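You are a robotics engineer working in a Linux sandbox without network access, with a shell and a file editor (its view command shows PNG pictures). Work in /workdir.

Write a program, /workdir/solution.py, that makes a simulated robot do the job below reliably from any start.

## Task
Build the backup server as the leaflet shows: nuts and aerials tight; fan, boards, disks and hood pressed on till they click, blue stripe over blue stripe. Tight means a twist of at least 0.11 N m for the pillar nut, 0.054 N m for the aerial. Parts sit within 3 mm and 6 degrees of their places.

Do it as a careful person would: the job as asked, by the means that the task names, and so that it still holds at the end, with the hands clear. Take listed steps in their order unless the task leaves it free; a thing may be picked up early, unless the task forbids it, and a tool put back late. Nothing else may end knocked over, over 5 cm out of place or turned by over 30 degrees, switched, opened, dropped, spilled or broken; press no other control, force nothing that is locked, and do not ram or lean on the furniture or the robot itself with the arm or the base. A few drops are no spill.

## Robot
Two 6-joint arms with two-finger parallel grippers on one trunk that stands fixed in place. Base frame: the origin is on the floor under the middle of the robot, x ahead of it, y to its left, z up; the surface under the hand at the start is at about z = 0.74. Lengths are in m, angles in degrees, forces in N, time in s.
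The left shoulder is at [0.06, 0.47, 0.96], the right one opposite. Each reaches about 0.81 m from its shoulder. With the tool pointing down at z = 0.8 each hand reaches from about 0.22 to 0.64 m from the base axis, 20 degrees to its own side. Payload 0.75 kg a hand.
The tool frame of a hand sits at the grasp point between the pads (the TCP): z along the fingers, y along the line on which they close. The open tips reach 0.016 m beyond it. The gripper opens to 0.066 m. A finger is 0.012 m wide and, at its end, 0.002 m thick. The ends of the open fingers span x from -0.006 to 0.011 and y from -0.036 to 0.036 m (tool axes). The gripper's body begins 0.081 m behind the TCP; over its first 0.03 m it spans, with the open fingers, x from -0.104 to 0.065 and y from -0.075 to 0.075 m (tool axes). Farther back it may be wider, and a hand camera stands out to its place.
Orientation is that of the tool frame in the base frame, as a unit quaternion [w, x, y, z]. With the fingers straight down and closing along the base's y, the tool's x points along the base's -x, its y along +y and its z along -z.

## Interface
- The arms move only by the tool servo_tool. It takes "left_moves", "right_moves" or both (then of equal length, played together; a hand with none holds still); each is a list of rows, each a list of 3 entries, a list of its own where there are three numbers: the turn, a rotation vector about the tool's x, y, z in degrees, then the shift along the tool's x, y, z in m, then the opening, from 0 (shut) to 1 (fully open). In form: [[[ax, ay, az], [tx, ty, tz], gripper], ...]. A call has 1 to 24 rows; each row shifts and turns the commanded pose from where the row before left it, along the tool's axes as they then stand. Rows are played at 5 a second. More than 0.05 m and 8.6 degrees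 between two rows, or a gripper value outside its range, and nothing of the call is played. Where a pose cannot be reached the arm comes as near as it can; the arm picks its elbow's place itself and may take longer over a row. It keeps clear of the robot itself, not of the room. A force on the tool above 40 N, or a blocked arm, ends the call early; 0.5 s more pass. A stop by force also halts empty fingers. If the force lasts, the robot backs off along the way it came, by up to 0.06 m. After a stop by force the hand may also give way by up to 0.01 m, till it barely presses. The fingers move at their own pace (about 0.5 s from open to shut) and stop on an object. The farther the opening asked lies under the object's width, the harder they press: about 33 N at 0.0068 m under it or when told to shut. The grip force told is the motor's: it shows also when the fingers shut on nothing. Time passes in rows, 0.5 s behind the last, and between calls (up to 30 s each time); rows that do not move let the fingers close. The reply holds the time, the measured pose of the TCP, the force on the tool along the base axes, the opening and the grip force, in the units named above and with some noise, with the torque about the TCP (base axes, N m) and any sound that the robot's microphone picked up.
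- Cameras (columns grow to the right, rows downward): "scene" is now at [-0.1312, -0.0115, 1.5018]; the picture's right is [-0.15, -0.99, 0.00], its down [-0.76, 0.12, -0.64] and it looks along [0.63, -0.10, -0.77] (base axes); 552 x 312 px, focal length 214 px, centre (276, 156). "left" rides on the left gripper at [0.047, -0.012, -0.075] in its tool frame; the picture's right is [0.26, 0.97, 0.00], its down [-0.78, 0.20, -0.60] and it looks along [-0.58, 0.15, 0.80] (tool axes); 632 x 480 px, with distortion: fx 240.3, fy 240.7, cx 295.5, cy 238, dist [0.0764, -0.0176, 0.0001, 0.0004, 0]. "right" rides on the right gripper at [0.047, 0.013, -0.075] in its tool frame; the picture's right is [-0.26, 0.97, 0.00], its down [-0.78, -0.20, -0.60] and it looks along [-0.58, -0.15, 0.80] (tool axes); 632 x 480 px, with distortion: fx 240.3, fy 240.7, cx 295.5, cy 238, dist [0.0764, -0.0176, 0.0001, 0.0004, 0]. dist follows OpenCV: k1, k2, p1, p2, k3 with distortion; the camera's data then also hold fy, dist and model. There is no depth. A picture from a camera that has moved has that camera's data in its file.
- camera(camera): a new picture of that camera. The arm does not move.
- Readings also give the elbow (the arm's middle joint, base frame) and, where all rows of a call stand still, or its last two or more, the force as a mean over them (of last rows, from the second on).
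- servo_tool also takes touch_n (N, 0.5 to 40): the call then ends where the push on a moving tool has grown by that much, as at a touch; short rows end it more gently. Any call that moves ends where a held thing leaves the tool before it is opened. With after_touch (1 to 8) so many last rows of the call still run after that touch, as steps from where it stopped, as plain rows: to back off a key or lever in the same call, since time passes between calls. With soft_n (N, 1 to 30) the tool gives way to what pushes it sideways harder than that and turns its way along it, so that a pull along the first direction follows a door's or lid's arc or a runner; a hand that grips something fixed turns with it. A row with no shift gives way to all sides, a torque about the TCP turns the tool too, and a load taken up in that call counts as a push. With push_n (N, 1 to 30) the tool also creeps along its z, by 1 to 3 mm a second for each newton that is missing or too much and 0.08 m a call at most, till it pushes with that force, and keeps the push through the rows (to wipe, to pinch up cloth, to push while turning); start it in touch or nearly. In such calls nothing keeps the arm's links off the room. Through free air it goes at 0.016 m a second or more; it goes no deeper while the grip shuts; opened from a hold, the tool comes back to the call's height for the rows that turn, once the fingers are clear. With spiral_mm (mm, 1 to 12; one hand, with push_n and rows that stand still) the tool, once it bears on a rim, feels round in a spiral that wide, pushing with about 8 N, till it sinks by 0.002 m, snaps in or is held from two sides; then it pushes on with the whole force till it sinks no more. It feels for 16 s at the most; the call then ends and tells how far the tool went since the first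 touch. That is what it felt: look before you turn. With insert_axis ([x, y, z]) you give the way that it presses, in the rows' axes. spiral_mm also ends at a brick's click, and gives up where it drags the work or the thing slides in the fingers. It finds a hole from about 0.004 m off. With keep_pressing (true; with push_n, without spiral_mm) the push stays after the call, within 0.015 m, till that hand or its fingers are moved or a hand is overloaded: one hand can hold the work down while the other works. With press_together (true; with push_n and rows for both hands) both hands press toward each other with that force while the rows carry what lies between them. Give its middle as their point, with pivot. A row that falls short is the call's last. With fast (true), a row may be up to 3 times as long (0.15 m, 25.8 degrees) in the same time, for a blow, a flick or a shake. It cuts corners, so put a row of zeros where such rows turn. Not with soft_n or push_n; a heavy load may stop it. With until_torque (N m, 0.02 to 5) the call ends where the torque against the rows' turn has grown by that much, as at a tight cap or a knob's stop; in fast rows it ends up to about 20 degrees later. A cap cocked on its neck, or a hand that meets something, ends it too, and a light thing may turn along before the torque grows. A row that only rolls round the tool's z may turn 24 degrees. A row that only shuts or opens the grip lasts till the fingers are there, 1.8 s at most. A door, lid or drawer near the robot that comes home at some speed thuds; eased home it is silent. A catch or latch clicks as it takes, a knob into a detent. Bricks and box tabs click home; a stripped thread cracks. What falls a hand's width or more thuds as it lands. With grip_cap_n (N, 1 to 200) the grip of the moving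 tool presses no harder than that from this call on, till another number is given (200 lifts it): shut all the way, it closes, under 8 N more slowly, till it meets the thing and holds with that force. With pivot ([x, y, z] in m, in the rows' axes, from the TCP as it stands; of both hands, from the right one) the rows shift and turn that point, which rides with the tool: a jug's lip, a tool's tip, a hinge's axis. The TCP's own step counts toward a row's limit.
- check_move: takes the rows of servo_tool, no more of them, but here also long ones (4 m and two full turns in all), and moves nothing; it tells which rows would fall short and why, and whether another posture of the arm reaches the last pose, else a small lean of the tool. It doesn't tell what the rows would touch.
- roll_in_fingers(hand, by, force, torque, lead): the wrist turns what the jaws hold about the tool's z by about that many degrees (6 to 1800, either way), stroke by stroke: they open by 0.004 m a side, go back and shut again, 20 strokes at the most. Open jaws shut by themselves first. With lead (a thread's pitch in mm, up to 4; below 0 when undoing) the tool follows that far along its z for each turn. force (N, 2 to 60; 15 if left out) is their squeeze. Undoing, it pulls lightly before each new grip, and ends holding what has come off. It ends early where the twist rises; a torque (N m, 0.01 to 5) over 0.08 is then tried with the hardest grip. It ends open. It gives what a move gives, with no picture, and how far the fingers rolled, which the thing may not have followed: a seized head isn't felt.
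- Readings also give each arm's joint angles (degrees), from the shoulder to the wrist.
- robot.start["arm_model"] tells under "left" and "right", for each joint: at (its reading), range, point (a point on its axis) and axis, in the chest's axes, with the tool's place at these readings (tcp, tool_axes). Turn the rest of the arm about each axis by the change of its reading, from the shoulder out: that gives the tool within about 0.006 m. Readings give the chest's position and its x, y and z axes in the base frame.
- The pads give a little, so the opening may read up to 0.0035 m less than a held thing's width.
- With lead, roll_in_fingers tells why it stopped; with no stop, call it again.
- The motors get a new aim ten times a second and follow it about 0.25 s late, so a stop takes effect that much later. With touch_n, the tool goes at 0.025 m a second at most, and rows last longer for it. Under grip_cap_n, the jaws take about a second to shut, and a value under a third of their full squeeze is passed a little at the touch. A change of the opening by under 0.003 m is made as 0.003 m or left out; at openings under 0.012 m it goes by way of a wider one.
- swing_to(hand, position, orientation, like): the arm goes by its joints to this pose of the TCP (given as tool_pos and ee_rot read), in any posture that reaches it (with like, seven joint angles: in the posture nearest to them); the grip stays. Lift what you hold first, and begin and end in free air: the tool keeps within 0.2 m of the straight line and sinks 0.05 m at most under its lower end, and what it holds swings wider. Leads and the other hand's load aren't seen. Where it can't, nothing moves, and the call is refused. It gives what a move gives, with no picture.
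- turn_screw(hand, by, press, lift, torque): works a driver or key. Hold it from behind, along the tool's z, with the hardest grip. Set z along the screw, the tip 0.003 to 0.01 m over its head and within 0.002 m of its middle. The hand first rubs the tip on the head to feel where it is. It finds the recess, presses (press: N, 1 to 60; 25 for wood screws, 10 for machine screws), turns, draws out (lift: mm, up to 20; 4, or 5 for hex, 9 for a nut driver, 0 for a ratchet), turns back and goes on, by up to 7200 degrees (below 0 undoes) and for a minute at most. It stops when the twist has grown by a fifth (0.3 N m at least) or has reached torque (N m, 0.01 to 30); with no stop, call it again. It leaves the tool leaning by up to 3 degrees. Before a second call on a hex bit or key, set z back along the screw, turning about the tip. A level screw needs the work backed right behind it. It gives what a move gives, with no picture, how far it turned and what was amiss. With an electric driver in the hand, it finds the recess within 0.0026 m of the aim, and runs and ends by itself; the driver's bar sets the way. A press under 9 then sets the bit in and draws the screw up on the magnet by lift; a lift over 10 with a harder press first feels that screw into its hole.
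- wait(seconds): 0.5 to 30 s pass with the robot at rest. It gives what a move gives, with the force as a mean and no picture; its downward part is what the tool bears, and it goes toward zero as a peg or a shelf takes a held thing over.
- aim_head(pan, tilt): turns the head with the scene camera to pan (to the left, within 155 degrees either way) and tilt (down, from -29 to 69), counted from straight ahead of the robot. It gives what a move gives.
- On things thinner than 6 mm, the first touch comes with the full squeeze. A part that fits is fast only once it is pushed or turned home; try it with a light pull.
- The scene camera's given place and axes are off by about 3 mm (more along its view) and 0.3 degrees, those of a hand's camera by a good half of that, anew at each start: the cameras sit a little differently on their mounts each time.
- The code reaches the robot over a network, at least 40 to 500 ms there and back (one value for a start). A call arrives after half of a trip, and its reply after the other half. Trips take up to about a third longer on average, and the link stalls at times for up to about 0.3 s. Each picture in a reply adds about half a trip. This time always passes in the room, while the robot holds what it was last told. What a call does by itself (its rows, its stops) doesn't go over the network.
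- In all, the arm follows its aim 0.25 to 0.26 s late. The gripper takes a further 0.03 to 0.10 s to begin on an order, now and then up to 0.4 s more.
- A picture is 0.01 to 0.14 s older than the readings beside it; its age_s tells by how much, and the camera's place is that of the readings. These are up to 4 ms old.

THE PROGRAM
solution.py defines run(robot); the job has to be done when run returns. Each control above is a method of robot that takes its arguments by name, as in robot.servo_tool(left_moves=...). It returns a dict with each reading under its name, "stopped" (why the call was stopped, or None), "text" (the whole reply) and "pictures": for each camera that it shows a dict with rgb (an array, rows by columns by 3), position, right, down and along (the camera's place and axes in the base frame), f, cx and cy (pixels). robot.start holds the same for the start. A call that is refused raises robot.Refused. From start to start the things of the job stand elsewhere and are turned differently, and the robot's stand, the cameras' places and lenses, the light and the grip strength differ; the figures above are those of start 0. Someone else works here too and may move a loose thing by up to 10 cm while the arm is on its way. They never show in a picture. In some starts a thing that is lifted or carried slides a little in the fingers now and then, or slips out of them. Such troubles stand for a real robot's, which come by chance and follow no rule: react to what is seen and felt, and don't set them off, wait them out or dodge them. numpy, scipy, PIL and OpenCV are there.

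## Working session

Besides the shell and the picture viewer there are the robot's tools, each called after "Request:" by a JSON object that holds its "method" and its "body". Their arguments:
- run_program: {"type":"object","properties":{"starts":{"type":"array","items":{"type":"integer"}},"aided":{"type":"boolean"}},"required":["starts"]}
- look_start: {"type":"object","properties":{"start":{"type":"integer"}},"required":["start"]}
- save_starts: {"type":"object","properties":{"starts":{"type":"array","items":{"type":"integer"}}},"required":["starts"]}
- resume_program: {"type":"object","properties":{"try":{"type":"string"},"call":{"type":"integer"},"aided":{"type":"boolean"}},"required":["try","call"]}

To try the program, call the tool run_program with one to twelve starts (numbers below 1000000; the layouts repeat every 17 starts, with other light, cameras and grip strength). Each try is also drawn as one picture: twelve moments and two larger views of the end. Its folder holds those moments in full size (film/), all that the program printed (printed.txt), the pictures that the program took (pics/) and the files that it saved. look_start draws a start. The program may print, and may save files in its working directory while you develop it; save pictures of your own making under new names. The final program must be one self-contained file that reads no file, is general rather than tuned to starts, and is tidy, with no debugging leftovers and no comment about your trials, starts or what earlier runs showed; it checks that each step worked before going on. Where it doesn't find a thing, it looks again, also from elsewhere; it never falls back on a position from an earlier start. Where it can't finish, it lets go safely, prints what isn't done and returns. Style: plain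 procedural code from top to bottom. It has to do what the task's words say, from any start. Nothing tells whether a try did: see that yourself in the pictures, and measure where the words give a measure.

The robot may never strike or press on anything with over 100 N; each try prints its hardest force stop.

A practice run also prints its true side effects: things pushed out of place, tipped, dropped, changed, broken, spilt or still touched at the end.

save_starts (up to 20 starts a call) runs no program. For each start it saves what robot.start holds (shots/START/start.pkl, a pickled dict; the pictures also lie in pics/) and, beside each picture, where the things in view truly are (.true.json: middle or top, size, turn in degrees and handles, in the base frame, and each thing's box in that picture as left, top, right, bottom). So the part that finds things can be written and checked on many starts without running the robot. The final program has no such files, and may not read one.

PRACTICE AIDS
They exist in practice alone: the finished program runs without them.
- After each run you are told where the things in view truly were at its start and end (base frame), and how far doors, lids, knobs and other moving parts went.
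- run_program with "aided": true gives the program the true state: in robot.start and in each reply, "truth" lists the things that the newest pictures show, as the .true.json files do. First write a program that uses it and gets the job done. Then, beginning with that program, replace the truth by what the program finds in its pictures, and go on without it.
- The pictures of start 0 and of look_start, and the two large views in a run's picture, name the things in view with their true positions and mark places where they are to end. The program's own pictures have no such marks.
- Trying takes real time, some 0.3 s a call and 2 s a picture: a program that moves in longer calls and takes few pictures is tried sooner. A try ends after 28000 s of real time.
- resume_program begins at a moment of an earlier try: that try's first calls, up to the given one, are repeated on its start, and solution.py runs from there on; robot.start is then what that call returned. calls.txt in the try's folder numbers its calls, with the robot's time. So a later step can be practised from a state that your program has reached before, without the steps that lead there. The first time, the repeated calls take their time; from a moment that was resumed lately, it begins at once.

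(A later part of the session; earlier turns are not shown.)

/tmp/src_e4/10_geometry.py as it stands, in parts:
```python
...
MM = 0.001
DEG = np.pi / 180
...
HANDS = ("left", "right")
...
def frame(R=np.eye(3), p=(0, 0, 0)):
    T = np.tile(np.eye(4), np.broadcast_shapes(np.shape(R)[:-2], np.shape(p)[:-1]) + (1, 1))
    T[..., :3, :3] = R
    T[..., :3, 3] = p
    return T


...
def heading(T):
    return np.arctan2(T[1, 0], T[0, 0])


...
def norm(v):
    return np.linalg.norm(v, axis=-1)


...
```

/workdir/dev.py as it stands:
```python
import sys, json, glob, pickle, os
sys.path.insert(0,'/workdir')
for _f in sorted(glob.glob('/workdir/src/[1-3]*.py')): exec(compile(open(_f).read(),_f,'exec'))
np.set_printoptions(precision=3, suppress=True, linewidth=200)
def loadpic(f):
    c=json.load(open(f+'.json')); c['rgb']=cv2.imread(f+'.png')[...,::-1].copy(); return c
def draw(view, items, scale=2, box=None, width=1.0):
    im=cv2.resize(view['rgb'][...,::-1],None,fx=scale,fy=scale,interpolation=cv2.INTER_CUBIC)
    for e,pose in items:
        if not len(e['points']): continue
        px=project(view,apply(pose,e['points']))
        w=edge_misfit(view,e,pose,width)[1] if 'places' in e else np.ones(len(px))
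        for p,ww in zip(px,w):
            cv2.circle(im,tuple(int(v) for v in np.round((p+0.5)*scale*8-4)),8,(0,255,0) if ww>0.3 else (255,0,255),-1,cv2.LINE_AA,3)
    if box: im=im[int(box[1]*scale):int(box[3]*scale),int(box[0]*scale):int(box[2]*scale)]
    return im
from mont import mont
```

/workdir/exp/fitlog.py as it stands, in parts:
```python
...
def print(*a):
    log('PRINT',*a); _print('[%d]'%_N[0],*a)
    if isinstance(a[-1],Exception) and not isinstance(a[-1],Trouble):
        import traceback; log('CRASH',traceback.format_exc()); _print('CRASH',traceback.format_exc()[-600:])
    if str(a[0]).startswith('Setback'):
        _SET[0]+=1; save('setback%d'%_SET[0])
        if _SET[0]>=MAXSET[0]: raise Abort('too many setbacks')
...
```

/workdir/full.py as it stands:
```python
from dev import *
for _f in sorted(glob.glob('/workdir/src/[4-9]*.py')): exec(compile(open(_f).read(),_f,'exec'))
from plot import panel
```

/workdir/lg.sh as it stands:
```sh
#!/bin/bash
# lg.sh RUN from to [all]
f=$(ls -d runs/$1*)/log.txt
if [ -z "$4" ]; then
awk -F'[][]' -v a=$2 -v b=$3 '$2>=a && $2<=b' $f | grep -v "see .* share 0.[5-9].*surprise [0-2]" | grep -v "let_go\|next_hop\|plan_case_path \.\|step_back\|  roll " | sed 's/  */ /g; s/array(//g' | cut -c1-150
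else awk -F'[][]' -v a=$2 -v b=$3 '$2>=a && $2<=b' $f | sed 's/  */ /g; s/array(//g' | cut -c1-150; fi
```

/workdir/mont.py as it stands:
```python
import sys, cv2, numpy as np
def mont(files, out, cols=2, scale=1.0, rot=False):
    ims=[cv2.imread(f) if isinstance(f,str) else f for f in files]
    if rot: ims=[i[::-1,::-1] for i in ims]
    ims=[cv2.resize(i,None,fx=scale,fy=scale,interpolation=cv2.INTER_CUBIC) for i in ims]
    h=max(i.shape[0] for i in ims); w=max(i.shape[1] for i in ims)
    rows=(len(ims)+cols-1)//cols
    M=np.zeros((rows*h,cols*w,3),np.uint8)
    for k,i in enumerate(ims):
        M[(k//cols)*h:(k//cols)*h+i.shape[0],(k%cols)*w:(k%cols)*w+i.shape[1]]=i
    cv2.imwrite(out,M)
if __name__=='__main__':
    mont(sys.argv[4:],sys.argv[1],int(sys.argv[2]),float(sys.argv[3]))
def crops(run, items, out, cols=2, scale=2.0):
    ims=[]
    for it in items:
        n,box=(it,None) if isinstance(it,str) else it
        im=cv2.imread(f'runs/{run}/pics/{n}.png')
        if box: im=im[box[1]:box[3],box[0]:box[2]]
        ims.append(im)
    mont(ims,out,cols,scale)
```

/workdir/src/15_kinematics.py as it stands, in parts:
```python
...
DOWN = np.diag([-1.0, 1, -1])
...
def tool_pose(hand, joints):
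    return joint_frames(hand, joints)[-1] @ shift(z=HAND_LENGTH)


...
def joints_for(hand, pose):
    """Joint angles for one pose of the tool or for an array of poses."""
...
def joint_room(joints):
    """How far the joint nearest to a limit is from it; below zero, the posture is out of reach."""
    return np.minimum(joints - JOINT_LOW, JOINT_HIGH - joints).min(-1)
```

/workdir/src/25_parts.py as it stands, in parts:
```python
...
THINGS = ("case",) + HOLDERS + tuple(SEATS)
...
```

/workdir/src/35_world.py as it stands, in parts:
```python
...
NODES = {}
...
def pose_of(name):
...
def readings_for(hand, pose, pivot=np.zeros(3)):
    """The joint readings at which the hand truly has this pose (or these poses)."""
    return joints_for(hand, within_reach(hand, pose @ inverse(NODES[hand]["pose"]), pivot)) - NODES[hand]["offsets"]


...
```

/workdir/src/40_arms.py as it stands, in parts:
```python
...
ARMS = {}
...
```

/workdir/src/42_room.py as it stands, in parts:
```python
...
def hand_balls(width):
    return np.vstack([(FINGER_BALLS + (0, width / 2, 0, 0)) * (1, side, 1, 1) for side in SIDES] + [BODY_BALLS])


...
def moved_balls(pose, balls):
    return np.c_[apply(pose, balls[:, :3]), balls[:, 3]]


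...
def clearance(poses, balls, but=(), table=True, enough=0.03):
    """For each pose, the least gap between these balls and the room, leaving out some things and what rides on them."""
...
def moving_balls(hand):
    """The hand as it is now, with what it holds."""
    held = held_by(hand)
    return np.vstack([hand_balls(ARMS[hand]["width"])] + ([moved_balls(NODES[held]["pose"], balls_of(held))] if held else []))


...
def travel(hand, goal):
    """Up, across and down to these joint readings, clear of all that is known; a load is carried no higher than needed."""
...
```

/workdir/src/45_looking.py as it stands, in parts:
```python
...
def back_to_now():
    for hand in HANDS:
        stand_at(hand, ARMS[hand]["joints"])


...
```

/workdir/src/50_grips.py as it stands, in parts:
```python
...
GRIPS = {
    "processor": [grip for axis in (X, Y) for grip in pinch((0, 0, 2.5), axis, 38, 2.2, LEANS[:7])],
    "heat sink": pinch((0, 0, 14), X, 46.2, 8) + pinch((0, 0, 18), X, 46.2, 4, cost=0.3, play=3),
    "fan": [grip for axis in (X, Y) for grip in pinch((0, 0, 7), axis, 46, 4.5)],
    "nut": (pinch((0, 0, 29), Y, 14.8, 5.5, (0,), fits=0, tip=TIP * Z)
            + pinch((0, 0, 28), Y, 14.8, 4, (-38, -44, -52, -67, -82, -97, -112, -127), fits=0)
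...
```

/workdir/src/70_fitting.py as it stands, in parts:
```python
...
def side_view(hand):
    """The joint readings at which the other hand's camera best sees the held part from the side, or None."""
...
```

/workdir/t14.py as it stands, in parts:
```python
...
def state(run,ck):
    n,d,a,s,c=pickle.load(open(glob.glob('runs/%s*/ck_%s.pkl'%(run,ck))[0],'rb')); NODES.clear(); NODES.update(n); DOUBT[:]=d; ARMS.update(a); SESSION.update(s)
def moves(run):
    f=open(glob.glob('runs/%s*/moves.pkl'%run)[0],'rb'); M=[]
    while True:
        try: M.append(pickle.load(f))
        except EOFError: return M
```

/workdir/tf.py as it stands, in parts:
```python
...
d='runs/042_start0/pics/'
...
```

View /workdir/runs/067_start164/film.png

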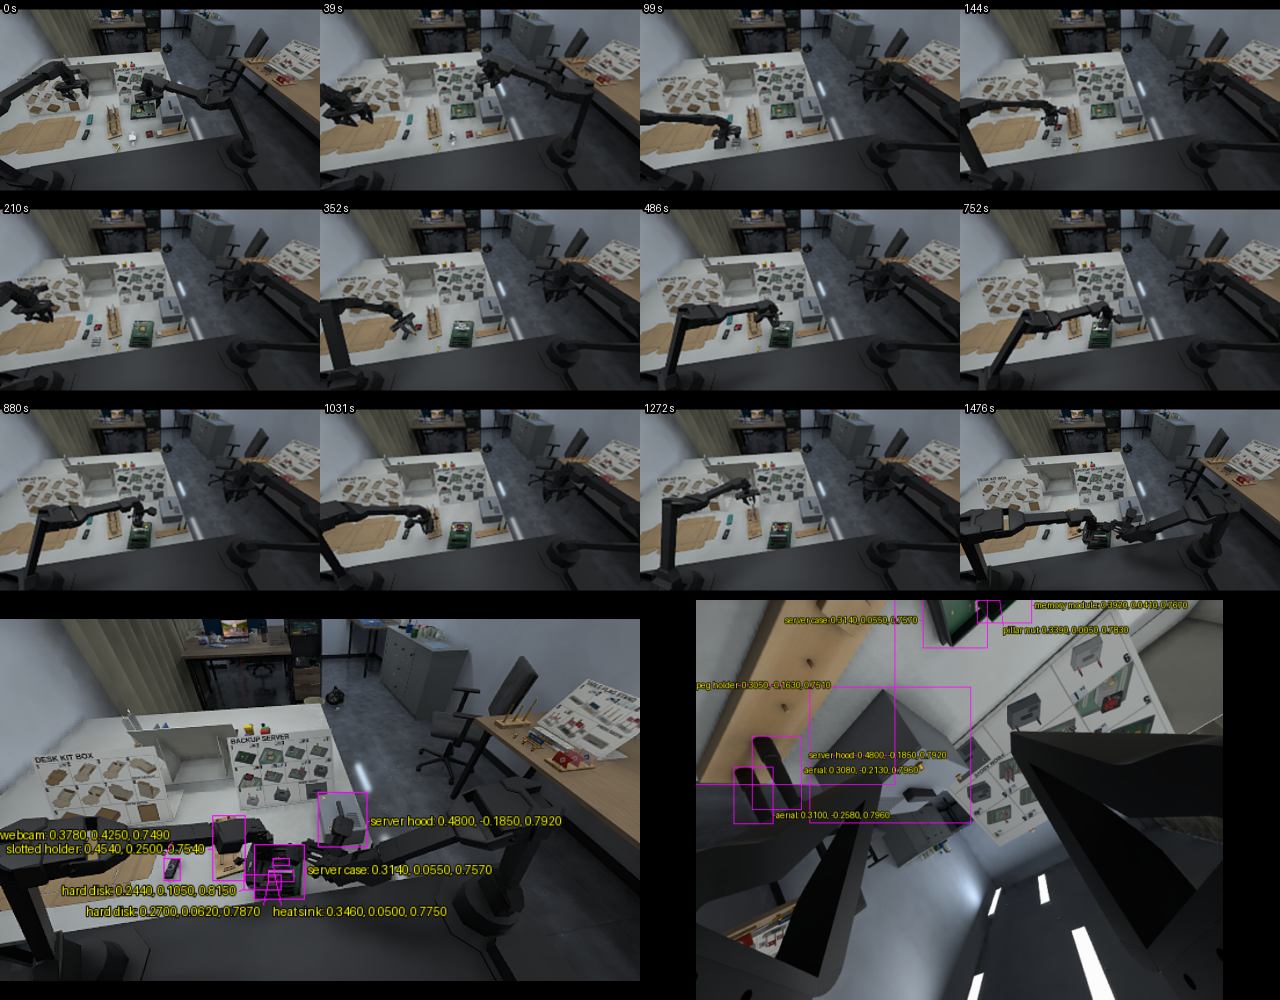

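```bash
cd /workdir && ./lg.sh 067_start164 170 200 all | cut -c1-190 | grep -v "see " ; cat t14.py; cat t5.py | head -40; cat src/15_kinematics.py src/45_looking.py
```

```text
[176] pick done 11s ('F [-0.3 1. -0.6] T [-0.05 -0.01 0.01] w 14.5 sq 30', [-0.2, -0. , -0.2, -0. , 0.1, 0. ]))
[178] held nut 1 [ 0.5 -0. -0.6 0.1 -0.6 -0.2] true [0.271, 0.22, 0.778] yaw 147.0 tilt 82 est-true [ 3. -1. 0.]
[178] put left [ 332 330 740 -135 0]
[182] held nut 1 [ 0.4 -0.1 -0.5 0.1 -0.7 -0.2] true [0.329, 0.331, 0.785] yaw 82.0 tilt 1 est-true [ 3. -1. 1.]
[191] <servo_tool> stopped in row 5 (left hand): the force on the tool passed its limit at 40 N (the readings are from after the stop); the commanded 
[192] let_go left .
[194] let_go done 1s F [-5.4 0.8 16.4] T [ 1.27 -0.94 0.31] w 24.5 sq 0
[196] put done 18s F [ 3.6 0.5 -4.3] T [ 0.01 -0.15 -0.03] w 24.5 sq 0
[196] next_hop nut 1 . .
[196] next_hop done 0s 
[196] pick left nut 1 [ 337 332 740 -135 0] lean 0 w 15 at [ 0. 0. 29.]
exec(open('full.py').read())
import pickle
def state(run,ck):
    n,d,a,s,c=pickle.load(open(glob.glob('runs/%s*/ck_%s.pkl'%(run,ck))[0],'rb')); NODES.clear(); NODES.update(n); DOUBT[:]=d; ARMS.update(a); SESSION.update(s)
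def moves(run):
    f=open(glob.glob('runs/%s*/moves.pkl'%run)[0],'rb'); M=[]
    while True:
        try: M.append(pickle.load(f))
        except EOFError: return M
import sys,glob,pickle
from full import *
from rp import picfile
from sv import loadpic
np.set_printoptions(precision=1,suppress=True,linewidth=200)
def state(run,ck):
    n,d,a,s,c=pickle.load(open(glob.glob('runs/'+run+'*')[0]+'/ck_%s.pkl'%ck,'rb')); NODES.clear(); NODES.update(n); DOUBT[:]=d; ARMS.update(a); SESSION.update(s)
    b=SESSION['bare']; SESSION['near']=0.14+0.003*np.flatnonzero((b>0).any(1))[0]; return c
def view_at(run,c):
    f=picfile(run,c); h=f.split('_')[-1].split('.')[0]
    v=make_view(loadpic(f.replace('.png',''))); v.update(hand=h,width=ARMS[h]['width'],joints=joints_for(h,v['told']@inverse(MOUNTS[h]))); return recall(v)
if __name__=='__main__':
  for run,ck,name in (('047_start51','setback1','case'),('047_start51','setback2','case'),('047_start54','setback2','case'),('047_start54','setback6','hood')):
    c=state(run,ck); v=view_at(run,c); f=fit_thing(v,name); print(run,c,name,'%.2f'%f['share'],len(f['edges']['points']),f['twist']/np.r_[[MM]*3,[DEG]*3],np.sqrt(np.diag(np.linalg.inv(f['told']+f['trust'])))/np.r_[[MM]*3,[DEG]*3])
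    if name=='case':
        notice(v,'case'); f=fit_thing(v,'hood',slip('right' if holder_of('hood')=='right' else 'left',1.5,2)); print('   hood','%.2f'%f['share'],len(f['edges']['points']),f['twist']/np.r_[[MM]*3,[DEG]*3])


# ---------------------------------------------------------------- the arm's build

SHOULDERS = {"left": np.array([0.06, 0.47, 0.96]), "right": np.array([0.06, -0.47, 0.96])}
JOINT_SIGNS = {"left": np.array([-1, 1, 1, -1, 1, -1]), "right": np.ones(6)}
JOINT_AXES = (Z, Y, Y, Z, Y, Z)
LINKS = ((0, 0, 0), (0, 0, 0), (0.0595, 0, 0.3), (0, 0, 0.3), (0, 0, 0), (0, 0, 0))
UPPER_ARM, ELBOW_OFFSET, FOREARM, HAND_LENGTH = np.hypot(0.0595, 0.3), np.arctan2(0.0595, 0.3), 0.3, 0.1998
JOINT_LOW = np.array([-150, -70, 33, -125, 12, -168]) * DEG
JOINT_HIGH = np.array([150, 68, 160, 125, 120, 168]) * DEG
STIFFNESS = np.array([43, 265, 227, 42, 45, 10.4])
REACH, GIVE = 0.593, 5 * DEG
DOWN = np.diag([-1.0, 1, -1])


def joint_frames(hand, joints):
    frames = [frame(p=SHOULDERS[hand])]
    for axis, link, angle in zip(JOINT_AXES, LINKS, joints):
        frames.append(frames[-1] @ frame(turn(axis, angle), link))
    return frames[1:]


def tool_pose(hand, joints):
    return joint_frames(hand, joints)[-1] @ shift(z=HAND_LENGTH)


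def jacobian(hand, joints):
    """Shift and turn of the TCP (base axes) for a turn of each joint."""
    frames = joint_frames(hand, joints)
    tcp = apply(frames[-1], HAND_LENGTH * Z)
    axes = np.array([T[:3, :3] @ axis for T, axis in zip(frames, JOINT_AXES)])
    return np.r_[np.cross(axes, tcp - [T[:3, 3] for T in frames]).T, axes.T]


def joints_for(hand, pose):
    """Joint angles for one pose of the tool or for an array of poses."""
    wrist = pose[..., :3, 3] - HAND_LENGTH * pose[..., :3, 2] - SHOULDERS[hand]
    bend = np.arccos(np.clip((norm(wrist) ** 2 - UPPER_ARM ** 2 - FOREARM ** 2) / (2 * UPPER_ARM * FOREARM), -1, 1))
    upper = (np.arctan2(norm(wrist[..., :2]), wrist[..., 2])
             - np.arctan2(FOREARM * np.sin(bend), UPPER_ARM + FOREARM * np.cos(bend)))
    waist = np.arctan2(wrist[..., 1], wrist[..., 0])
    rest = np.swapaxes(turn(Z, waist) @ turn(Y, upper + bend), -1, -2) @ pose[..., :3, :3]
    return np.stack([waist, upper - ELBOW_OFFSET, bend + ELBOW_OFFSET, np.arctan2(rest[..., 1, 2], rest[..., 0, 2]),
                     np.arccos(np.clip(rest[..., 2, 2], -1, 1)), np.arctan2(rest[..., 2, 1], -rest[..., 2, 0])], -1)


def within_reach(hand, pose, pivot=np.zeros(3)):
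    """Leans poses that are just out of reach a little about a point of the tool, which brings the wrist nearer."""
    centre, lever = pose[..., :3, :3] @ pivot + pose[..., :3, 3], pose[..., :3, :3] @ (-HAND_LENGTH * Z - pivot)
    out = centre + lever - SHOULDERS[hand]
    axis = np.cross(unit(out), lever)
    lean = unit(axis) * np.clip((norm(out) - REACH) / (norm(axis) + 1e-9), 0, GIVE)[..., None]
    R = Rotation.from_rotvec(lean.reshape(-1, 3)).as_matrix().reshape(lean.shape + (3,))
    return frame(R, centre - (R @ centre[..., None])[..., 0]) @ pose


def joint_room(joints):
    """How far the joint nearest to a limit is from it; below zero, the posture is out of reach."""
    return np.minimum(joints - JOINT_LOW, JOINT_HIGH - joints).min(-1)


# ---------------------------------------------------------------- looking

def take_view(hand):
    view = make_view(listen(SESSION["robot"].camera(camera=hand))["pictures"][hand])
    view.update(hand=hand, width=ARMS[hand]["width"], joints=joints_for(hand, view["told"] @ inverse(MOUNTS[hand])))
    ARMS[hand]["joints"] = view["joints"]
    stand_at(hand, view["joints"])
    return view


def eyes_on(point, dips, distances):
    """Camera poses all round a point, from which it shows clear of the fingers. Dips count in degrees from straight up."""
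    return np.array([frame(p=point) @ bearing @ spin(Y, dip * DEG) @ shift(z=-distance) @ twirl @ spin(X, -20 * DEG)
                     for bearing in spins(18) for dip in dips for distance in distances for twirl in spins(8)])


def recall(view):
    """Puts the hand, in thought, where it was when it took this view."""
    stand_at(view["hand"], view["joints"])
    return view


def back_to_now():
    for hand in HANDS:
        stand_at(hand, ARMS[hand]["joints"])


def fingers_of(hand, width):
    return [(FINGERS[side], pose_of(hand) @ shift(y=side * width / 2)) for side in SIDES]


def bodies_before(hand, but=None):
    """All known things, the gap before the table, and the other hand if it is at work, with their poses."""
    worker = other(hand)
    return ([(shape_of(name), pose_of(name)) for name in THINGS if name in NODES and name != but]
            + [(FLOOR, shift(SESSION.get("near", 0.18), 0, TABLE_Z))]
            + (fingers_of(worker, ARMS[worker]["width"]) + [(HAND_BODY, pose_of(worker))] if held_by(worker) else []))


def bodies_in(view, but=None):
    """The hand's own fingers and all that is before them, with their poses in the camera's frame."""
    eye = inverse(pose_of(view["hand"] + " camera"))
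    return [(shape, eye @ pose) for shape, pose in fingers_of(view["hand"], view["width"]) + bodies_before(view["hand"], but)]


def take_in(view, name, fit, floor):
    """Lets the filter learn from a fit, but never more than `floor` allows."""
    soften = np.linalg.inv(np.eye(6) + fit["told"] @ floor)
    learn(view["hand"] + " camera", name, soften @ fit["told"], soften @ (fit["told"] + fit["trust"]) @ fit["twist"])


def finger_edges(view, pose):
    """Points on those outlines of the two fingers that stand dark against what lies behind them."""
    tip, heel = np.array([8.54, 0.05, 16.66]), np.array([-1.85, 0.05, 16.66])
    lines = ((tip, heel, np.linspace(0.25, 0.75, 5)), (heel, np.array([-23.14, 5.72, -45]), np.linspace(0.04, 0.85, 30)),
             (tip, np.array([19.95, 30.21, -45]), np.linspace(0.04, 0.45, 30)))
    points = np.vstack([a + np.outer(shares, b - a) for a, b, shares in lines]) * MM + Y * view["width"] / 2
    steps = np.vstack([np.tile(unit(b - a), (len(shares), 1)) for a, b, shares in lines]) * MM
    points, steps, inside = (np.vstack([v * (1, side, 1) for side in SIDES]) for v in (points, steps, 0 * points + points.mean(0)))
    edges = dict(points=points, steps=steps, signed=np.ones(len(points), bool))
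    pixels, normals = edge_pixels(view, edges, pose)
    outward = np.sign(((pixels - project(view, apply(pose, inside))) * normals).sum(1))
    return dict(edges, change=np.outer(outward, (150.0, 150, 150)))


def look_at_fingers(view):
    """The empty fingers tell how the camera sits on its mount."""
    hand = view["hand"]
    pose, doubt = between(hand + " camera", hand), doubt_between(hand + " camera", hand)
    edges, trust = finger_edges(view, pose), np.linalg.inv(doubt)
    twist, told, share = settle_twist(view, edges, pose, likely_twists(view, edges, pose, doubt, 1)[0], trust, 3)
    if share > 0.5:
        take_in(view, hand, dict(twist=twist, told=told, trust=trust), spread(0.3, 0.3))


def calibrate(views):
    """Looks at each hand's fingers before the brightest background that its views offer."""
    for hand in HANDS:
        own = [view for view in views if view["hand"] == hand]
        merged = dict(own[-1], image=np.max([view["image"] for view in own], axis=0))
        merged.pop("slopes", None)
        look_at_fingers(recall(merged))


def fit_thing(view, name, extra=0):
    camera = view["hand"] + " camera"
    doubt = doubt_between(camera, name) + spread(0.05, 0.05) + extra
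    shaded = name == "case" and holder_of("hood") and norm(between("case", "hood")[:2, 3]) < 0.05
    shape = SHAPES["shaded case"] if shaded else shape_of(name)
    return fit_shape(view, shape, between(camera, name), doubt, bodies_in(view, name), pose_of(camera)[2, :3])


def notice(view, name, shifted=np.zeros((6, 6)), mover=None, least=0.42):
    """Looks for a thing where it should be, or within the doubt `shifted` by which it or `mover` may have gone.

    Gives the share of its edges that show: 0 if it is not there, None if this view cannot tell.
    """
    fit = fit_thing(view, name, shifted)
    if fit is None:
        return None
    if fit["share"] < (least if shifted.any() else 0.22 if root_of(name) in SESSION["dim"] else 0.33) or fit["surprise"] > 6:
        return 0
    shape = shape_of(name)
    loosen(mover or name, shifted)
    take_in(view, name, fit, spread_about(frame(p=fit["edges"]["points"].mean(0)), 0.12, 0.012 / norm(shape["high"] - shape["low"])))
    return fit["share"]


def face_of(name):
    """What shows of a thing: of the closed case, that is the hood."""
    return "hood" if name == "case" and in_place("hood") else name


def creep(shifts, turns):
    """The doubt that comes of a thing sliding on the table."""
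    return spread((shifts, shifts, 0.1), (0.1, 0.1, turns))


def slip(hand, shifts, turns):
    """The doubt that comes of the held part sliding between the pads."""
    return spread_about(ARMS[hand]["grip"]["pads"], (shifts, 0.03, shifts), (0.1, turns, 0.1))


def shown(view, name):
    """How large a thing stands in a view, counting only what is not hidden."""
    eye, shape = inverse(pose_of(recall(view)["hand"] + " camera")), shape_of(name)
    probes = np.array([(x, y, 0.8) for x in np.linspace(0, 1, 4) for y in np.linspace(0, 1, 4)])
    points = apply(eye @ pose_of(name), shape["low"] + (shape["high"] - shape["low"]) * probes)
    clear = in_picture(view, project(view, points)) & (points[:, 2] > 0.02)
    others = bodies_in(view, name)[:len(FINGERS) if name in HOLDERS else None]
    clear &= cast(points / points[:, 2:], others, eye[:3, 2])[0] > points[:, 2]
    return clear.mean() ** 2 * max(-unit(points.mean(0)) @ eye[:3, 2], 0) / norm(points.mean(0))


def make_sure(view, name):
    """Learns from a view where a thing is, and what it rides on. Breaks off if they are gone."""
    root = root_of(name)
    face = face_of(root)
    share = notice(view, face)
    for far in ((3, 2), (8, 4)):
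        share = notice(view, face, creep(*far), root) or 0 if share == 0 else share
    if root in LARGE and share and share < 0.5:
        notice(view, face, creep(10, 0.3), root, share + 0.12)
    seen = [share] + ([notice(view, face_of(name))] if face_of(name) != face and (share != 0 or kind_of(name) not in EDGE_ON) else [])
    if 0 in seen and (not any(seen) or root in HOLDERS and support(view, name) < 0.12):
        lose(root)


def look(hand, *names):
    """Takes a picture and learns from it where the held part and these things are."""
    view, held = take_view(hand), held_by(hand)
    if held is None:
        look_at_fingers(view)
    elif kind_of(held) not in EDGE_ON:
        loosen(held, slip(hand, 0.25, 0.25))
        if notice(view, held) == 0:
            notice(view, held, slip(hand, 4, 9))
    for name in names:
        make_sure(view, name)
    return view


def look_round(view, but=None):
    """Checks that the other things in plain view are still in their places."""
    for name in THINGS:
        if name in NODES and NODES[name]["parent"] is None and name not in SESSION["dim"] | {but}:
            if shown(view, face_of(name)) > 3:
                make_sure(view, name)
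```

```bash
cd /workdir && cat > t16.py <<'E'
exec(open('t14.py').read())
np.set_printoptions(precision=0,suppress=True,linewidth=200)
state('067_start164','setback1')
M=[m for m in moves('067_start164') if 735<=m['n']<=741]
for m in M: print(m['n'],m['hand'],m['by'],m['q0']/DEG,m['goal']/DEG)
ARMS['left']['joints']=M[0]['got']; ARMS['right']['joints']=joints_for('right', frame(DOWN, (0.28, -0.47, 1.04))); back_to_now()
j=side_view('left'); print(j/DEG, tool_pose('right',j)[:3,3]/MM, pose_of('left')[:3,3]/MM)
def move(h,stops,*a):
    hb=moved_balls(pose_of('left'),moving_balls('left')); mb=moving_balls('right')
    st=[ARMS[h]['joints']]+stops
    for a,b in zip(st,st[1:]):
        for q in np.linspace(a,b,12):
            T=tool_pose(h,q); p=moved_balls(T,mb); d=norm(p[:,None,:3]-hb[:,:3])-p[:,None,3]-hb[:,3]
            print(q/DEG,T[:3,3]/MM,'%.0f'%(d.min()/MM))
aim_anew=lambda *a:0
travel('right',j)
E
python3 t16.py
```

```text
737 left travel [ -50.   12.  129.    3.   39. -140.] [-67.  25.  93.   3.  63.  34.]
[101.  21. 110. -69.  49. 155.] [112.   5. 901.] [238.  63. 869.]
[  0. -26. 119.   0.  87.   0.] [ 280. -470. 1040.] 374
[  9. -22. 118.  -6.  84.  14.] [ 302. -453. 1029.] 344
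[ 18. -18. 118. -13.  80.  28.] [ 322. -428. 1018.] 310
[ 28. -13. 117. -19.  77.  42.] [ 340. -395. 1008.] 273
[ 37.  -9. 116. -25.  73.  56.] [ 353. -353.  998.] 230
[ 46.  -5. 115. -32.  70.  71.] [ 357. -304.  988.] 182
[ 55.  -1. 114. -38.  66.  85.] [ 351. -249.  978.] 128
[ 64.   4. 113. -44.  63.  99.] [ 332. -190.  966.] 70
[ 73.   8. 112. -51.  59. 113.] [ 299. -131.  953.] 17
[ 83.  12. 111. -57.  56. 127.] [251. -76. 938.] -18
[ 92.  16. 110. -63.  52. 141.] [187. -29. 921.] 9
[101.  21. 110. -69.  49. 155.] [112.   5. 901.] 57
```

```bash
cd /workdir && cat src/25_parts.py | sed -n 1,119p; cat > t17.py <<'E'
exec(open('t14.py').read())
np.set_printoptions(precision=2,suppress=True,linewidth=200)
state('067_start165','setback2'); n='heat sink'
for t in THINGS:
    if NODES[t]['parent'] is None: print(t,pose_of(t)[:3,3]/MM,heading(pose_of(t))/DEG)
P=pose_of(n)
for g in GRIPS[n]:
    T=P@g['pose']; print(g['lean'],g['opening'],[ (np.round(joint_room(readings_for(h,T))/DEG)) for h in HANDS], np.round(readings_for('left',T)/DEG), clearance(T,hand_balls(g['opening']),[n],table=False)/MM)
E
python3 t17.py
```

```text
# ---------------------------------------------------------------- the parts, in mm, from the middle of their underside

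SIDES = (-1, 1)


def case_solids():
    solids = block(0, 0, 98.5, 73.5, 2.3, 8.7, "black") + fence(0, 0, 94.6, 69.6, 2.2, 8.7, 21.3, "black")
    solids += block(0, 0, 92.4, 67.4, 8, 12.3, "board", 0) + block(0, -73.5, 30, 0.2, 5, 8.5, "blue")
    solids += block(-33, 0, 22.15, 22.15, 12.3, 16.9, "black") + block(-33, 0, 15.15, 15.15, 16.8, 17, "gold")
    for i in SIDES:
        for j in SIDES:
            solids += block(-33 + i * 20.9, j * 16.2, 1.25, 6, 17, 19.9, "black", 0)
            solids += block(-33 + i * 16.2, j * 20.9, 6, 1.25, 17, 19.9, "black", 0)
        solids += rod(-33, i * 44, 4.3, 12.3, 21.6, "brass", 0) + rod(-33, i * 44, 1.6, 21.6, 32.6, "steel")
    solids += fence(-68.1, -55, 17.85, 4.85, 2.55, 12.3, 19.5, "blue")
    for memory, disk in ((-79, 45), (13, 77)):
        solids += fence(memory, 0, 4.8, 37.7, 2.5, 12.3, 19.5, "white") + fence(disk, 0, 7.85, 53.2, 2.5, 12.3, 29.5, "black")
    return solids


def hood_solids():
    solids = block(0, 0, 98.5, 73.5, 0, 86, "hood") + block(0, 0, 39.15, 7.1, 86, 103.4, "grey")
    for i in SIDES:
        solids += rod(i * 75, 52, 5, 86, 88.9, "brass", 0.4) + rod(i * 75, 52, 2.7, 88.9, 94.9, "brass")
    for x in np.linspace(-81.8, -16.75, 16):
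        solids += block(x, -38.5, 1.05, 20.85, 86, 86.05, "grey", 0.25)
    return solids


def sink_solids():
    solids = block(0, 0, 23.2, 23.8, 0, 22, "fins")
    for x in np.linspace(-22.3, 22.3, 13):
        solids += block(x, 0, 0.9, 23.8, 22, 22.3, "steel", 0.15)
    for j in SIDES:
        solids += block(0, j * 24.7, 23, 0.8, 22.3, 25.9, "steel") + block(0, j * 37.6, 7.65, 14, 0, 4, "steel")
        solids += rod(0, j * 44, 2.85, 4, 4.05, "grey")
    return solids


def card_holder_solids():
    solids = block(0, 0, 45, 132.5, 0, 14, "wood") + fence(0, -112.6, 20, 6.6, 4, 14, 20.6, "wood")
    for i in SIDES:
        solids += fence(i * 22.2, -49.2, 6.6, 40.15, 4, 14, 20.6, "wood") + fence(i * 22.2, 68.3, 9.5, 55.1, 4, 14, 27.3, "wood")
    return solids


def peg_holder_solids():
    return (block(0, 0, 115, 25, 0, 14, "wood") + block(-87, 0, 12, 12, 14, 22, "wood", 0)
            + [s for x in (-39.5, 5.5, 50.5, 95.5) for s in rod(x, 0, 1.7, 14, 22, "wood", 0)])


def memory_solids():
    return block(0, 0, 0.85, 35, 0, 30, "green") + [s for y in (-25.7, -8.57, 8.57, 25.7)
                                                    for s in block(0, y, 2.1, 6.45, 7.2, 26.9, "chip")]


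SHAPES = {kind: make_shape(solids) for kind, solids in {
    "case": case_solids(),
    "shaded case": (block(0, 0, 98.5, 73.5, 2.3, 8.7, "dark") + block(0, 0, 94.6, 69.6, 8.7, 21.3, "dark")
                    + block(0, -73.5, 30, 0.2, 5, 8.5, "blue")),
    "hood": hood_solids(),
    "heat sink": sink_solids(),
    "card holder": card_holder_solids(),
    "peg holder": peg_holder_solids(),
    "memory": memory_solids(),
    "processor": block(0, 0, 19, 19, 0.4, 1, "board") + block(0, 0, 16, 16, 1, 4.7, "lid"),
    "fan": block(0, 0, 23, 23, 0, 12, "grey") + rod(0, 0, 20.9, 12, 12.05, "red", 0.5),
    "nut": rod(0, 0, 4.5, 0.2, 22.5, "brass") + rod(0, 0, 7.4, 22.5, 33.6, "brass"),
    "wireless card": block(0, 0, 15, 0.8, 0, 32, "azure") + block(0, 0, 11.2, 1.8, 7, 28.5, "steel"),
    "disk": block(0, 0, 5, 50, 0, 70, "steel") + block(0, 0, 5.05, 40.5, 52.7, 64.1, "red", 0.5),
    "aerial": rod(0, 0, 6.8, 0, 20.5, "black") + rod(0, 0, 6.25, 20.5, 84.3, "black", taper=0.63),
}.items()}


def at(x, y, z):
    return shift(x * MM, y * MM, z * MM)


# Where the holders keep their parts, and where the leaflet puts each part: (on what, where).
STORES = {
    "processor": ("peg holder", at(-87.3, 0, 21.2)),
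    "aerial 1": ("peg holder", at(50.5, 0, 14)),
    "aerial 2": ("peg holder", at(95.5, 0, 14)),
    "wireless card": ("card holder", at(0, -112.5, 13.6)),
    "memory 1": ("card holder", at(-22.2, -49.1, 13.6)),
    "memory 2": ("card holder", at(22.2, -49.1, 13.6)),
    "disk 1": ("card holder", at(-22.2, 68.5, 13.4)),
    "disk 2": ("card holder", at(22.2, 68.5, 13.4)),
}
SEATS = {
    "processor": ("case", at(-33, 0, 17)),
    "heat sink": ("case", at(-33, 0, 22)),
    "nut 1": ("case", at(-33, -44, 26)),
    "nut 2": ("case", at(-33, 44, 26)),
    "fan": ("heat sink", at(0, 0, 22.3)),
    "wireless card": ("case", at(-68.05, -55, 12.4)),
    "memory 1": ("case", at(-79, 0, 12.4)),
    "memory 2": ("case", at(13, 0, 12.4)),
    "disk 1": ("case", at(45, 0, 12.4)),
    "disk 2": ("case", at(77, 0, 12.4)),
    "hood": ("case", at(0, 0, 10.4)),
    "aerial 1": ("hood", at(-75, 52, 88.9)),
    "aerial 2": ("hood", at(75, 52, 88.9)),
}
RODS = ("nut", "aerial")
EDGE_ON = ("wireless card", "memory", "disk", "case")
HOLDERS = ("card holder", "peg holder")
LARGE = ("case", "hood") + HOLDERS
THINGS = ("case",) + HOLDERS + tuple(SEATS)


def kind_of(name):
    return name.rstrip(" 12")


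def shape_of(name):
    return SHAPES[kind_of(name)]
case [456.36 134.54 740.03] 40.038785326700136
card holder [440.9  330.13 740.11] -77.93042876953102
peg holder [306.95 -51.58 740.12] -85.52399535074375
heat sink [238.27 270.96 739.99] -171.5238259473206
nut 1 [320.49 223.69 740.06] 60.25434279336453
nut 2 [244.85  84.33 744.42] -132.89701799754639
fan [283.07 103.3  739.86] -165.04585527437484
hood [471.52 -69.63 739.95] 6.5261722756497065
0 0.05620000000000001 [np.float64(12.0), np.float64(-22.0)] [-48.  16. 138.  -2.  24.  35.] -8.8142419638208
0 0.05620000000000001 [np.float64(12.0), np.float64(-22.0)] [ -47.   15.  139.   -2.   24. -145.] -9.934467486504227
-8 0.05620000000000001 [np.float64(22.0), np.float64(-22.0)] [-51.  19. 133.   5.  34.  26.] -7.677137774754343
-8 0.05620000000000001 [np.float64(14.0), np.float64(-22.0)] [ -51.   18.  134.    5.   33. -154.] -8.786664610049536
8 0.05620000000000001 [np.float64(4.0), np.float64(-22.0)] [-44.  14. 143. -18.  16.  54.] -9.90057715026815
8 0.05620000000000001 [np.float64(3.0), np.float64(-22.0)] [ -43.   13.  144.  -19.   15. -124.] -11.00969744477842
-16 0.05620000000000001 [np.float64(31.0), np.float64(-22.0)] [-54.  23. 127.   9.  43.  21.] -6.489001681217963
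-16 0.05620000000000001 [np.float64(9.0), np.float64(-22.0)] [ -53.   22.  129.    9.   43. -159.] -7.566234151343996
16 0.05620000000000001 [np.float64(-1.0), np.float64(-22.0)] [-40.  13. 148. -58.  11.  97.] -11.329617581406152
16 0.05620000000000001 [np.float64(-1.0), np.float64(-22.0)] [-39.  13. 149. -62.  11. -78.] -12.384943226312082
-24 0.05620000000000001 [np.float64(38.0), np.float64(-22.0)] [-56.  27. 122.  11.  52.  18.] -8.862690546503668
-24 0.05620000000000001 [np.float64(6.0), np.float64(-22.0)] [ -55.   26.  123.   11.   52. -162.] -6.298860902945595
24 0.05620000000000001 [np.float64(4.0), np.float64(-22.0)] [ -35.   14.  152. -100.   16.  144.] -13.29462704648992
24 0.05620000000000001 [np.float64(4.0), np.float64(-22.0)] [ -34.   14.  153. -103.   16.  -32.] -13.91367983943819
-32 0.05620000000000001 [np.float64(36.0), np.float64(-22.0)] [-58.  32. 116.  12.  61.  16.] -15.621150850082435
-32 0.05620000000000001 [np.float64(4.0), np.float64(-22.0)] [ -57.   30.  117.   12.   61. -164.] -13.973368191210742
32 0.05620000000000001 [np.float64(1.0), np.float64(-22.0)] [ -29.   16.  155. -117.   26.  167.] -14.716622630561607
32 0.05620000000000001 [np.float64(4.0), np.float64(-22.0)] [ -28.   17.  156. -118.   27.  -10.] -17.493249112797802
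-40 0.05620000000000001 [np.float64(31.0), np.float64(-22.0)] [-59.  37. 110.  13.  70.  14.] -15.608214486486846
-40 0.05620000000000001 [np.float64(2.0), np.float64(-22.0)] [ -59.   35.  112.   13.   70. -166.] -14.771740525529832
40 0.05620000000000001 [np.float64(-12.0), np.float64(-22.0)] [ -23.   21.  157. -122.   38.  180.] -23.53289381090394
40 0.05620000000000001 [np.float64(3.0), np.float64(-22.0)] [ -21.   23.  157. -122.   39.    2.] -27.776126058242408
0 0.0522 [np.float64(14.0), np.float64(-22.0)] [-48.  14. 138.  -2.  26.  35.] -6.837624935641799
0 0.0522 [np.float64(13.0), np.float64(-22.0)] [ -47.   14.  139.   -2.   25. -145.] -7.957850458325225
-8 0.0522 [np.float64(23.0), np.float64(-22.0)] [-51.  17. 133.   5.  35.  26.] -5.61845786561904
-8 0.0522 [np.float64(14.0), np.float64(-22.0)] [ -51.   17.  134.    5.   35. -154.] -6.7279847009142335
8 0.0522 [np.float64(5.0), np.float64(-22.0)] [-44.  12. 143. -17.  17.  52.] -8.006008040887023
8 0.0522 [np.float64(5.0), np.float64(-22.0)] [ -43.   11.  144.  -17.   17. -126.] -9.11512833539729
-16 0.0522 [np.float64(33.0), np.float64(-22.0)] [-54.  21. 127.   8.  45.  21.] -4.349841189600604
-16 0.0522 [np.float64(9.0), np.float64(-22.0)] [ -53.   20.  128.    9.   44. -159.] -5.427073659726609
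16 0.0522 [np.float64(0.0), np.float64(-22.0)] [-40.  11. 148. -51.  12.  91.] -9.388717298904634
16 0.0522 [np.float64(-0.0), np.float64(-22.0)] [-39.  11. 149. -54.  12. -85.] -10.199252510965232
-24 0.0522 [np.float64(39.0), np.float64(-22.0)] [-56.  26. 121.  10.  54.  18.] -3.0583975900535223
-24 0.0522 [np.float64(6.0), np.float64(-22.0)] [ -56.   25.  123.   11.   53. -162.] -4.082368590313132
24 0.0522 [np.float64(4.0), np.float64(-22.0)] [-35.  11. 152. -93.  16. 137.] -10.776091370289363
24 0.0522 [np.float64(4.0), np.float64(-22.0)] [-33.  12. 153. -96.  16. -38.] -11.923472539320239
-32 0.0522 [np.float64(37.0), np.float64(-22.0)] [-58.  31. 116.  12.  62.  16.] -10.077369910871479
-32 0.0522 [np.float64(4.0), np.float64(-22.0)] [ -57.   29.  117.   12.   62. -164.] -6.580826300541006
32 0.0522 [np.float64(5.0), np.float64(-22.0)] [ -28.   14.  155. -113.   25.  163.] -13.05232515510881
32 0.0522 [np.float64(4.0), np.float64(-22.0)] [ -27.   15.  156. -114.   26.  -14.] -13.626859794857248
-40 0.0522 [np.float64(32.0), np.float64(-22.0)] [-59.  36. 110.  13.  71.  14.] -13.648071089545342
-40 0.0522 [np.float64(3.0), np.float64(-22.0)] [ -59.   35.  111.   13.   71. -165.] -14.39411543310158
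40 0.0522 [np.float64(-9.0), np.float64(-22.0)] [ -22.   19.  158. -119.   37.  177.] -16.46914043536439
40 0.0522 [np.float64(2.0), np.float64(-22.0)] [ -20.   20.  158. -119.   38.   -0.] -20.71237268270286
```

```bash
cd /workdir && cat mock.py allmock.sh; grep -h "PRINT Setback" runs/0[56]*/log.txt | sed 's/^\[[0-9]*\] PRINT Setback with the //' | sort | uniq -c | sort -rn | head -50
```

```text
exec(open('/workdir/dev.py').read())
for _f in sorted(glob.glob('/workdir/src/[4-9]*.py')): exec(compile(open(_f).read(),_f,'exec'))
import time, copy
exec(open('t_plan.py').read().split("def picture")[1].split("def simulate")[0].join(["def picture",""]))
GRIP0={k:[g['cost'] for g in v] for k,v in GRIPS.items()}
ST={}
def lead(h,j,w): return np.zeros(6)
def yielding(h,j,w): ST['force']=-w[2]; return np.zeros(6)
def hold_still(h): pass
def aim_anew(h,a): ST['calls']+=1
def ctx():
    import inspect
    return '/'.join(f.function for f in inspect.stack()[2:7][::-1] if f.function not in('send','move','glide','g'))
def play(hand,rows,aim):
    ST['calls']+=(len(rows)+23)//24; ST['rows']+=len(rows); a=ARMS[hand]; T=tool_pose(hand,a['aim']); P=[]
    for r in rows: T=T@from_twist(np.r_[r[1],np.array(r[0])*DEG]); P.append(T)
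    Q=joints_for(hand,np.array(P)); Q[:,5]=np.clip(Q[:,5],-3.2,3.2); room=joint_room(Q).min()
    if room<-3*DEG: ST['warn'].append('limit %.0f j%d %s %s'%(room/DEG,np.minimum(Q-JOINT_LOW,JOINT_HIGH-Q).min(0).argmin()+1,ST['name'],ctx()))
    if a['opening']>0: a['width']=a['opening']*FULL_WIDTH
    c=ctx(); free=any(w in c for w in('travel','park'))
    gap=clearance(true_poses(hand,Q),moving_balls(hand) if free else hand_balls(a['width']),[hand]+([ST.get('pick')] if a['opening']==0 and not held_by(hand) else []))
    if gap.min()<-1.5*MM and not(free and gap[0]<0): ST['warn'].append('gap %.1f %s %s'%(gap.min()/MM,ST['name'],c))
    a['aim']=aim; a['joints']=aim.copy(); stand_at(hand,a['joints'])
    if ST.pop('force',0)>13: SESSION['heard']='snap'
def close_on(h,n,g): ST['pick']=n; ARMS[h]['width']=g['width']-1.2*MM; set_width(h,0); ST['grips']+=1
def look(h,*n): ST['calls']+=1; ST['looks']+=1
def look_round(*a): pass
def notice(*a,**k): return None
def twist_on(h): return 0.06*np.sign(ARMS[h]['joints'][5]+2.6) if ST['grips']<8 else 0.25*np.sign(ARMS[h]['joints'][5]+2.6)*(ARMS[h]['opening']==0)
def first_survey(): pass
def wake_arms(r): pass
def print(*a,**k): ST['out'].append('{'+' '.join(map(str,a))+'}')
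_pick,_put,_slide,_fit,_enter=pick,put,draw_case,fit,enter
def pick(h,n,s,g):
    ST['out'].append('%s:%s%d%s'%(n[:4],h[0],g['lean'],'@%d'%(g['pads'][0,3]*1000) if n=='case' else '')); _pick(h,n,s,g)
def put(h,T): ST['ex'].append((held_by(h),T,(255,0,255))); ST['out'].append('v'); _put(h,T)
def draw_case(p):
    r=_slide(p); T=pose_of('case'); ST['ex'].append(('case',T,(0,160,0))); ST['out'].append('->%.2f,%.2f,%d'%(*T[:2,3],heading(T)/DEG)); return r
_mr=make_room
def make_room(n): ST['out'].append('ROOM%.1f'%picking_costs(n)[1].min()); _mr(n); ST['out'].append('>%.1f'%picking_costs(n)[1].min())
def fit(n): ST['name']=n; _fit(n)
def enter(h,s,*a):
    ST['grips']=0; r=_enter(h,s,*a)
    if WATCH and kind_of(held_by(h)) in EDGE_ON: square_up(h); line_up(h,s,0.02,True)
    return r
_pd=push_down
def push_down(h,seat,height,force,*a):
    n=held_by(h)
    if kind_of(n) in RODS:
        aside=norm((inverse(SEATS[n][1])@seat)[:2,3]); height=max(height,(6.9 if aside>1.5*MM else 3.9)*MM)
    return _pd(h,seat,height,force,*a)
_side=side_view
def side_view(h):
    r=_side(h)
    if r is None: ST['out'].append('NOWATCH')
    return r
WATCH=os.environ.get('WATCH')
class R: Refused=KeyboardInterrupt
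def loadw(s):
    n,d,S=pickle.load(open(f'/tmp/world{s}.pkl','rb')); NODES.clear(); NODES.update(n); DOUBT[:]=d; SESSION.update(S,robot=R,heard='',astray=set(),dim=set(),origins={},misses=[])
    for k,v in GRIPS.items():
        for g,c in zip(v,GRIP0[k]): g['cost']=c
    for h in HANDS:
        q=joints_for(h,frame(DOWN,(0.28,SHOULDERS[h][1],1.04))); ARMS[h]=dict(opening=1.0,load=0.0,slack=np.zeros((2,6)),drift=np.zeros(6),joints=q,aim=q,width=0.066); stand_at(h,q)
def simulate(s):
    loadw(s); base=pickle.dumps(NODES); ST.update(calls=0,rows=0,looks=0,warn=[],out=[],ex=[],name='',grips=0); t0=time.time()
    run(R)
    sys.stdout.write('%d %s | calls %d rows %d est %.0fs cpu %.0f\n'%(s,' '.join(ST['out']).replace('wire:l0 memo:l0 memo:l0 disk:l0 disk:l0','cards').replace('{The server is built.}','OK'),ST['calls'],ST['rows'],ST['calls']*0.8+ST['rows']*0.2,time.time()-t0))
    for w in list(dict.fromkeys(ST['warn']))[:6]: sys.stdout.write('      '+w+'\n')
    sys.stdout.flush(); NODES.clear(); NODES.update(pickle.loads(base)); return picture(ST['ex'],str(s))
if __name__=='__main__':
    for s in map(int,sys.argv[1:]): cv2.imwrite(f'/tmp/plan{s}.png',simulate(s))
export OMP_NUM_THREADS=1 OPENBLAS_NUM_THREADS=1
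(python3 mock.py 23 0 1 2 3 4 5 7 8 > /tmp/a.txt 2>&1 &  python3 mock.py 9 10 11 12 13 14 15 16 > /tmp/b.txt 2>&1; wait; cat /tmp/a.txt /tmp/b.txt); python3 -c "
from mont import mont
mont([f'/tmp/plan{s}.png' for s in (0,1,2,3,4,5,23,7,8,9,10,11,12,13,14,15,16)],'v/a.png',4,0.9)"
     18 processor: the processor is not where it was
     14 nut 1: the nut 1 is not where it was
     10 nut 2: the fingers do not get round the nut 2
      8 wireless card: the wireless card does not go home
      8 memory 1: no grip leads the memory 1 to its seat
      7 nut 2: nowhere to be seen: nut 2
      7 heat sink: the heat sink is not where it was
      7 heat sink: no grip leads the heat sink to its seat
      7 disk 2: the right hand met something
      7 aerial 1: no grip leads the aerial 1 to its seat
      6 nut 1: no grip leads the nut 1 to its seat
      6 hood: the hood is not where it was
      6 aerial 2: no grip leads the aerial 2 to its seat
      5 nut 2: no grip leads the nut 2 to its seat
      5 aerial 2: nowhere to be seen: aerial 2
      4 aerial 2: the aerial 2 is not where it was
      3 processor: the case is not where it was
      3 nut 2: the nut 2 is not where it was
      3 memory 2: the fingers do not get round the memory 2
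      3 memory 2: nowhere to be seen: memory 2
      3 memory 1: the memory 1 does not go home
      3 aerial 2: the fingers do not get round the aerial 2
      3 aerial 1: the aerial 1 is not where it was
      2 processor: the processor is off its seat
      2 processor: the nut 2 is not where it was
      2 processor: the nut 1 is not where it was
      2 memory 2: the memory 2 does not go in
      2 memory 2: the memory 2 does not go home
      2 memory 2: the card holder is not where it was
      2 hood: the case is not where it was
      2 aerial 2: the aerial 2 does not go in
      2 aerial 1: nowhere to be seen: aerial 1
      1 wireless card: the case is not where it was
      1 processor: the heat sink is not where it was
      1 processor: the fan is not where it was
      1 processor: a place is beyond the left hand's reach
      1 nut 2: the nut 2 does not stay on its stud
      1 nut 2: a place is beyond the right hand's reach
      1 nut 1: the nut 2 is not where it was
      1 nut 1: the case is not where it was
      1 nut 1: nowhere to be seen: nut 1
      1 nut 1: a place is beyond the right hand's reach
      1 memory 2: the memory 2 is not where it was
      1 memory 1: the case is not where it was
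      1 hood: the hood does not go home
      1 fan: the fan is not where it was
      1 fan: the fan does not go home
      1 disk 2: the case is not where it was
      1 disk 1: the disk 1 is not where it was
      1 aerial 2: the case is not where it was
```

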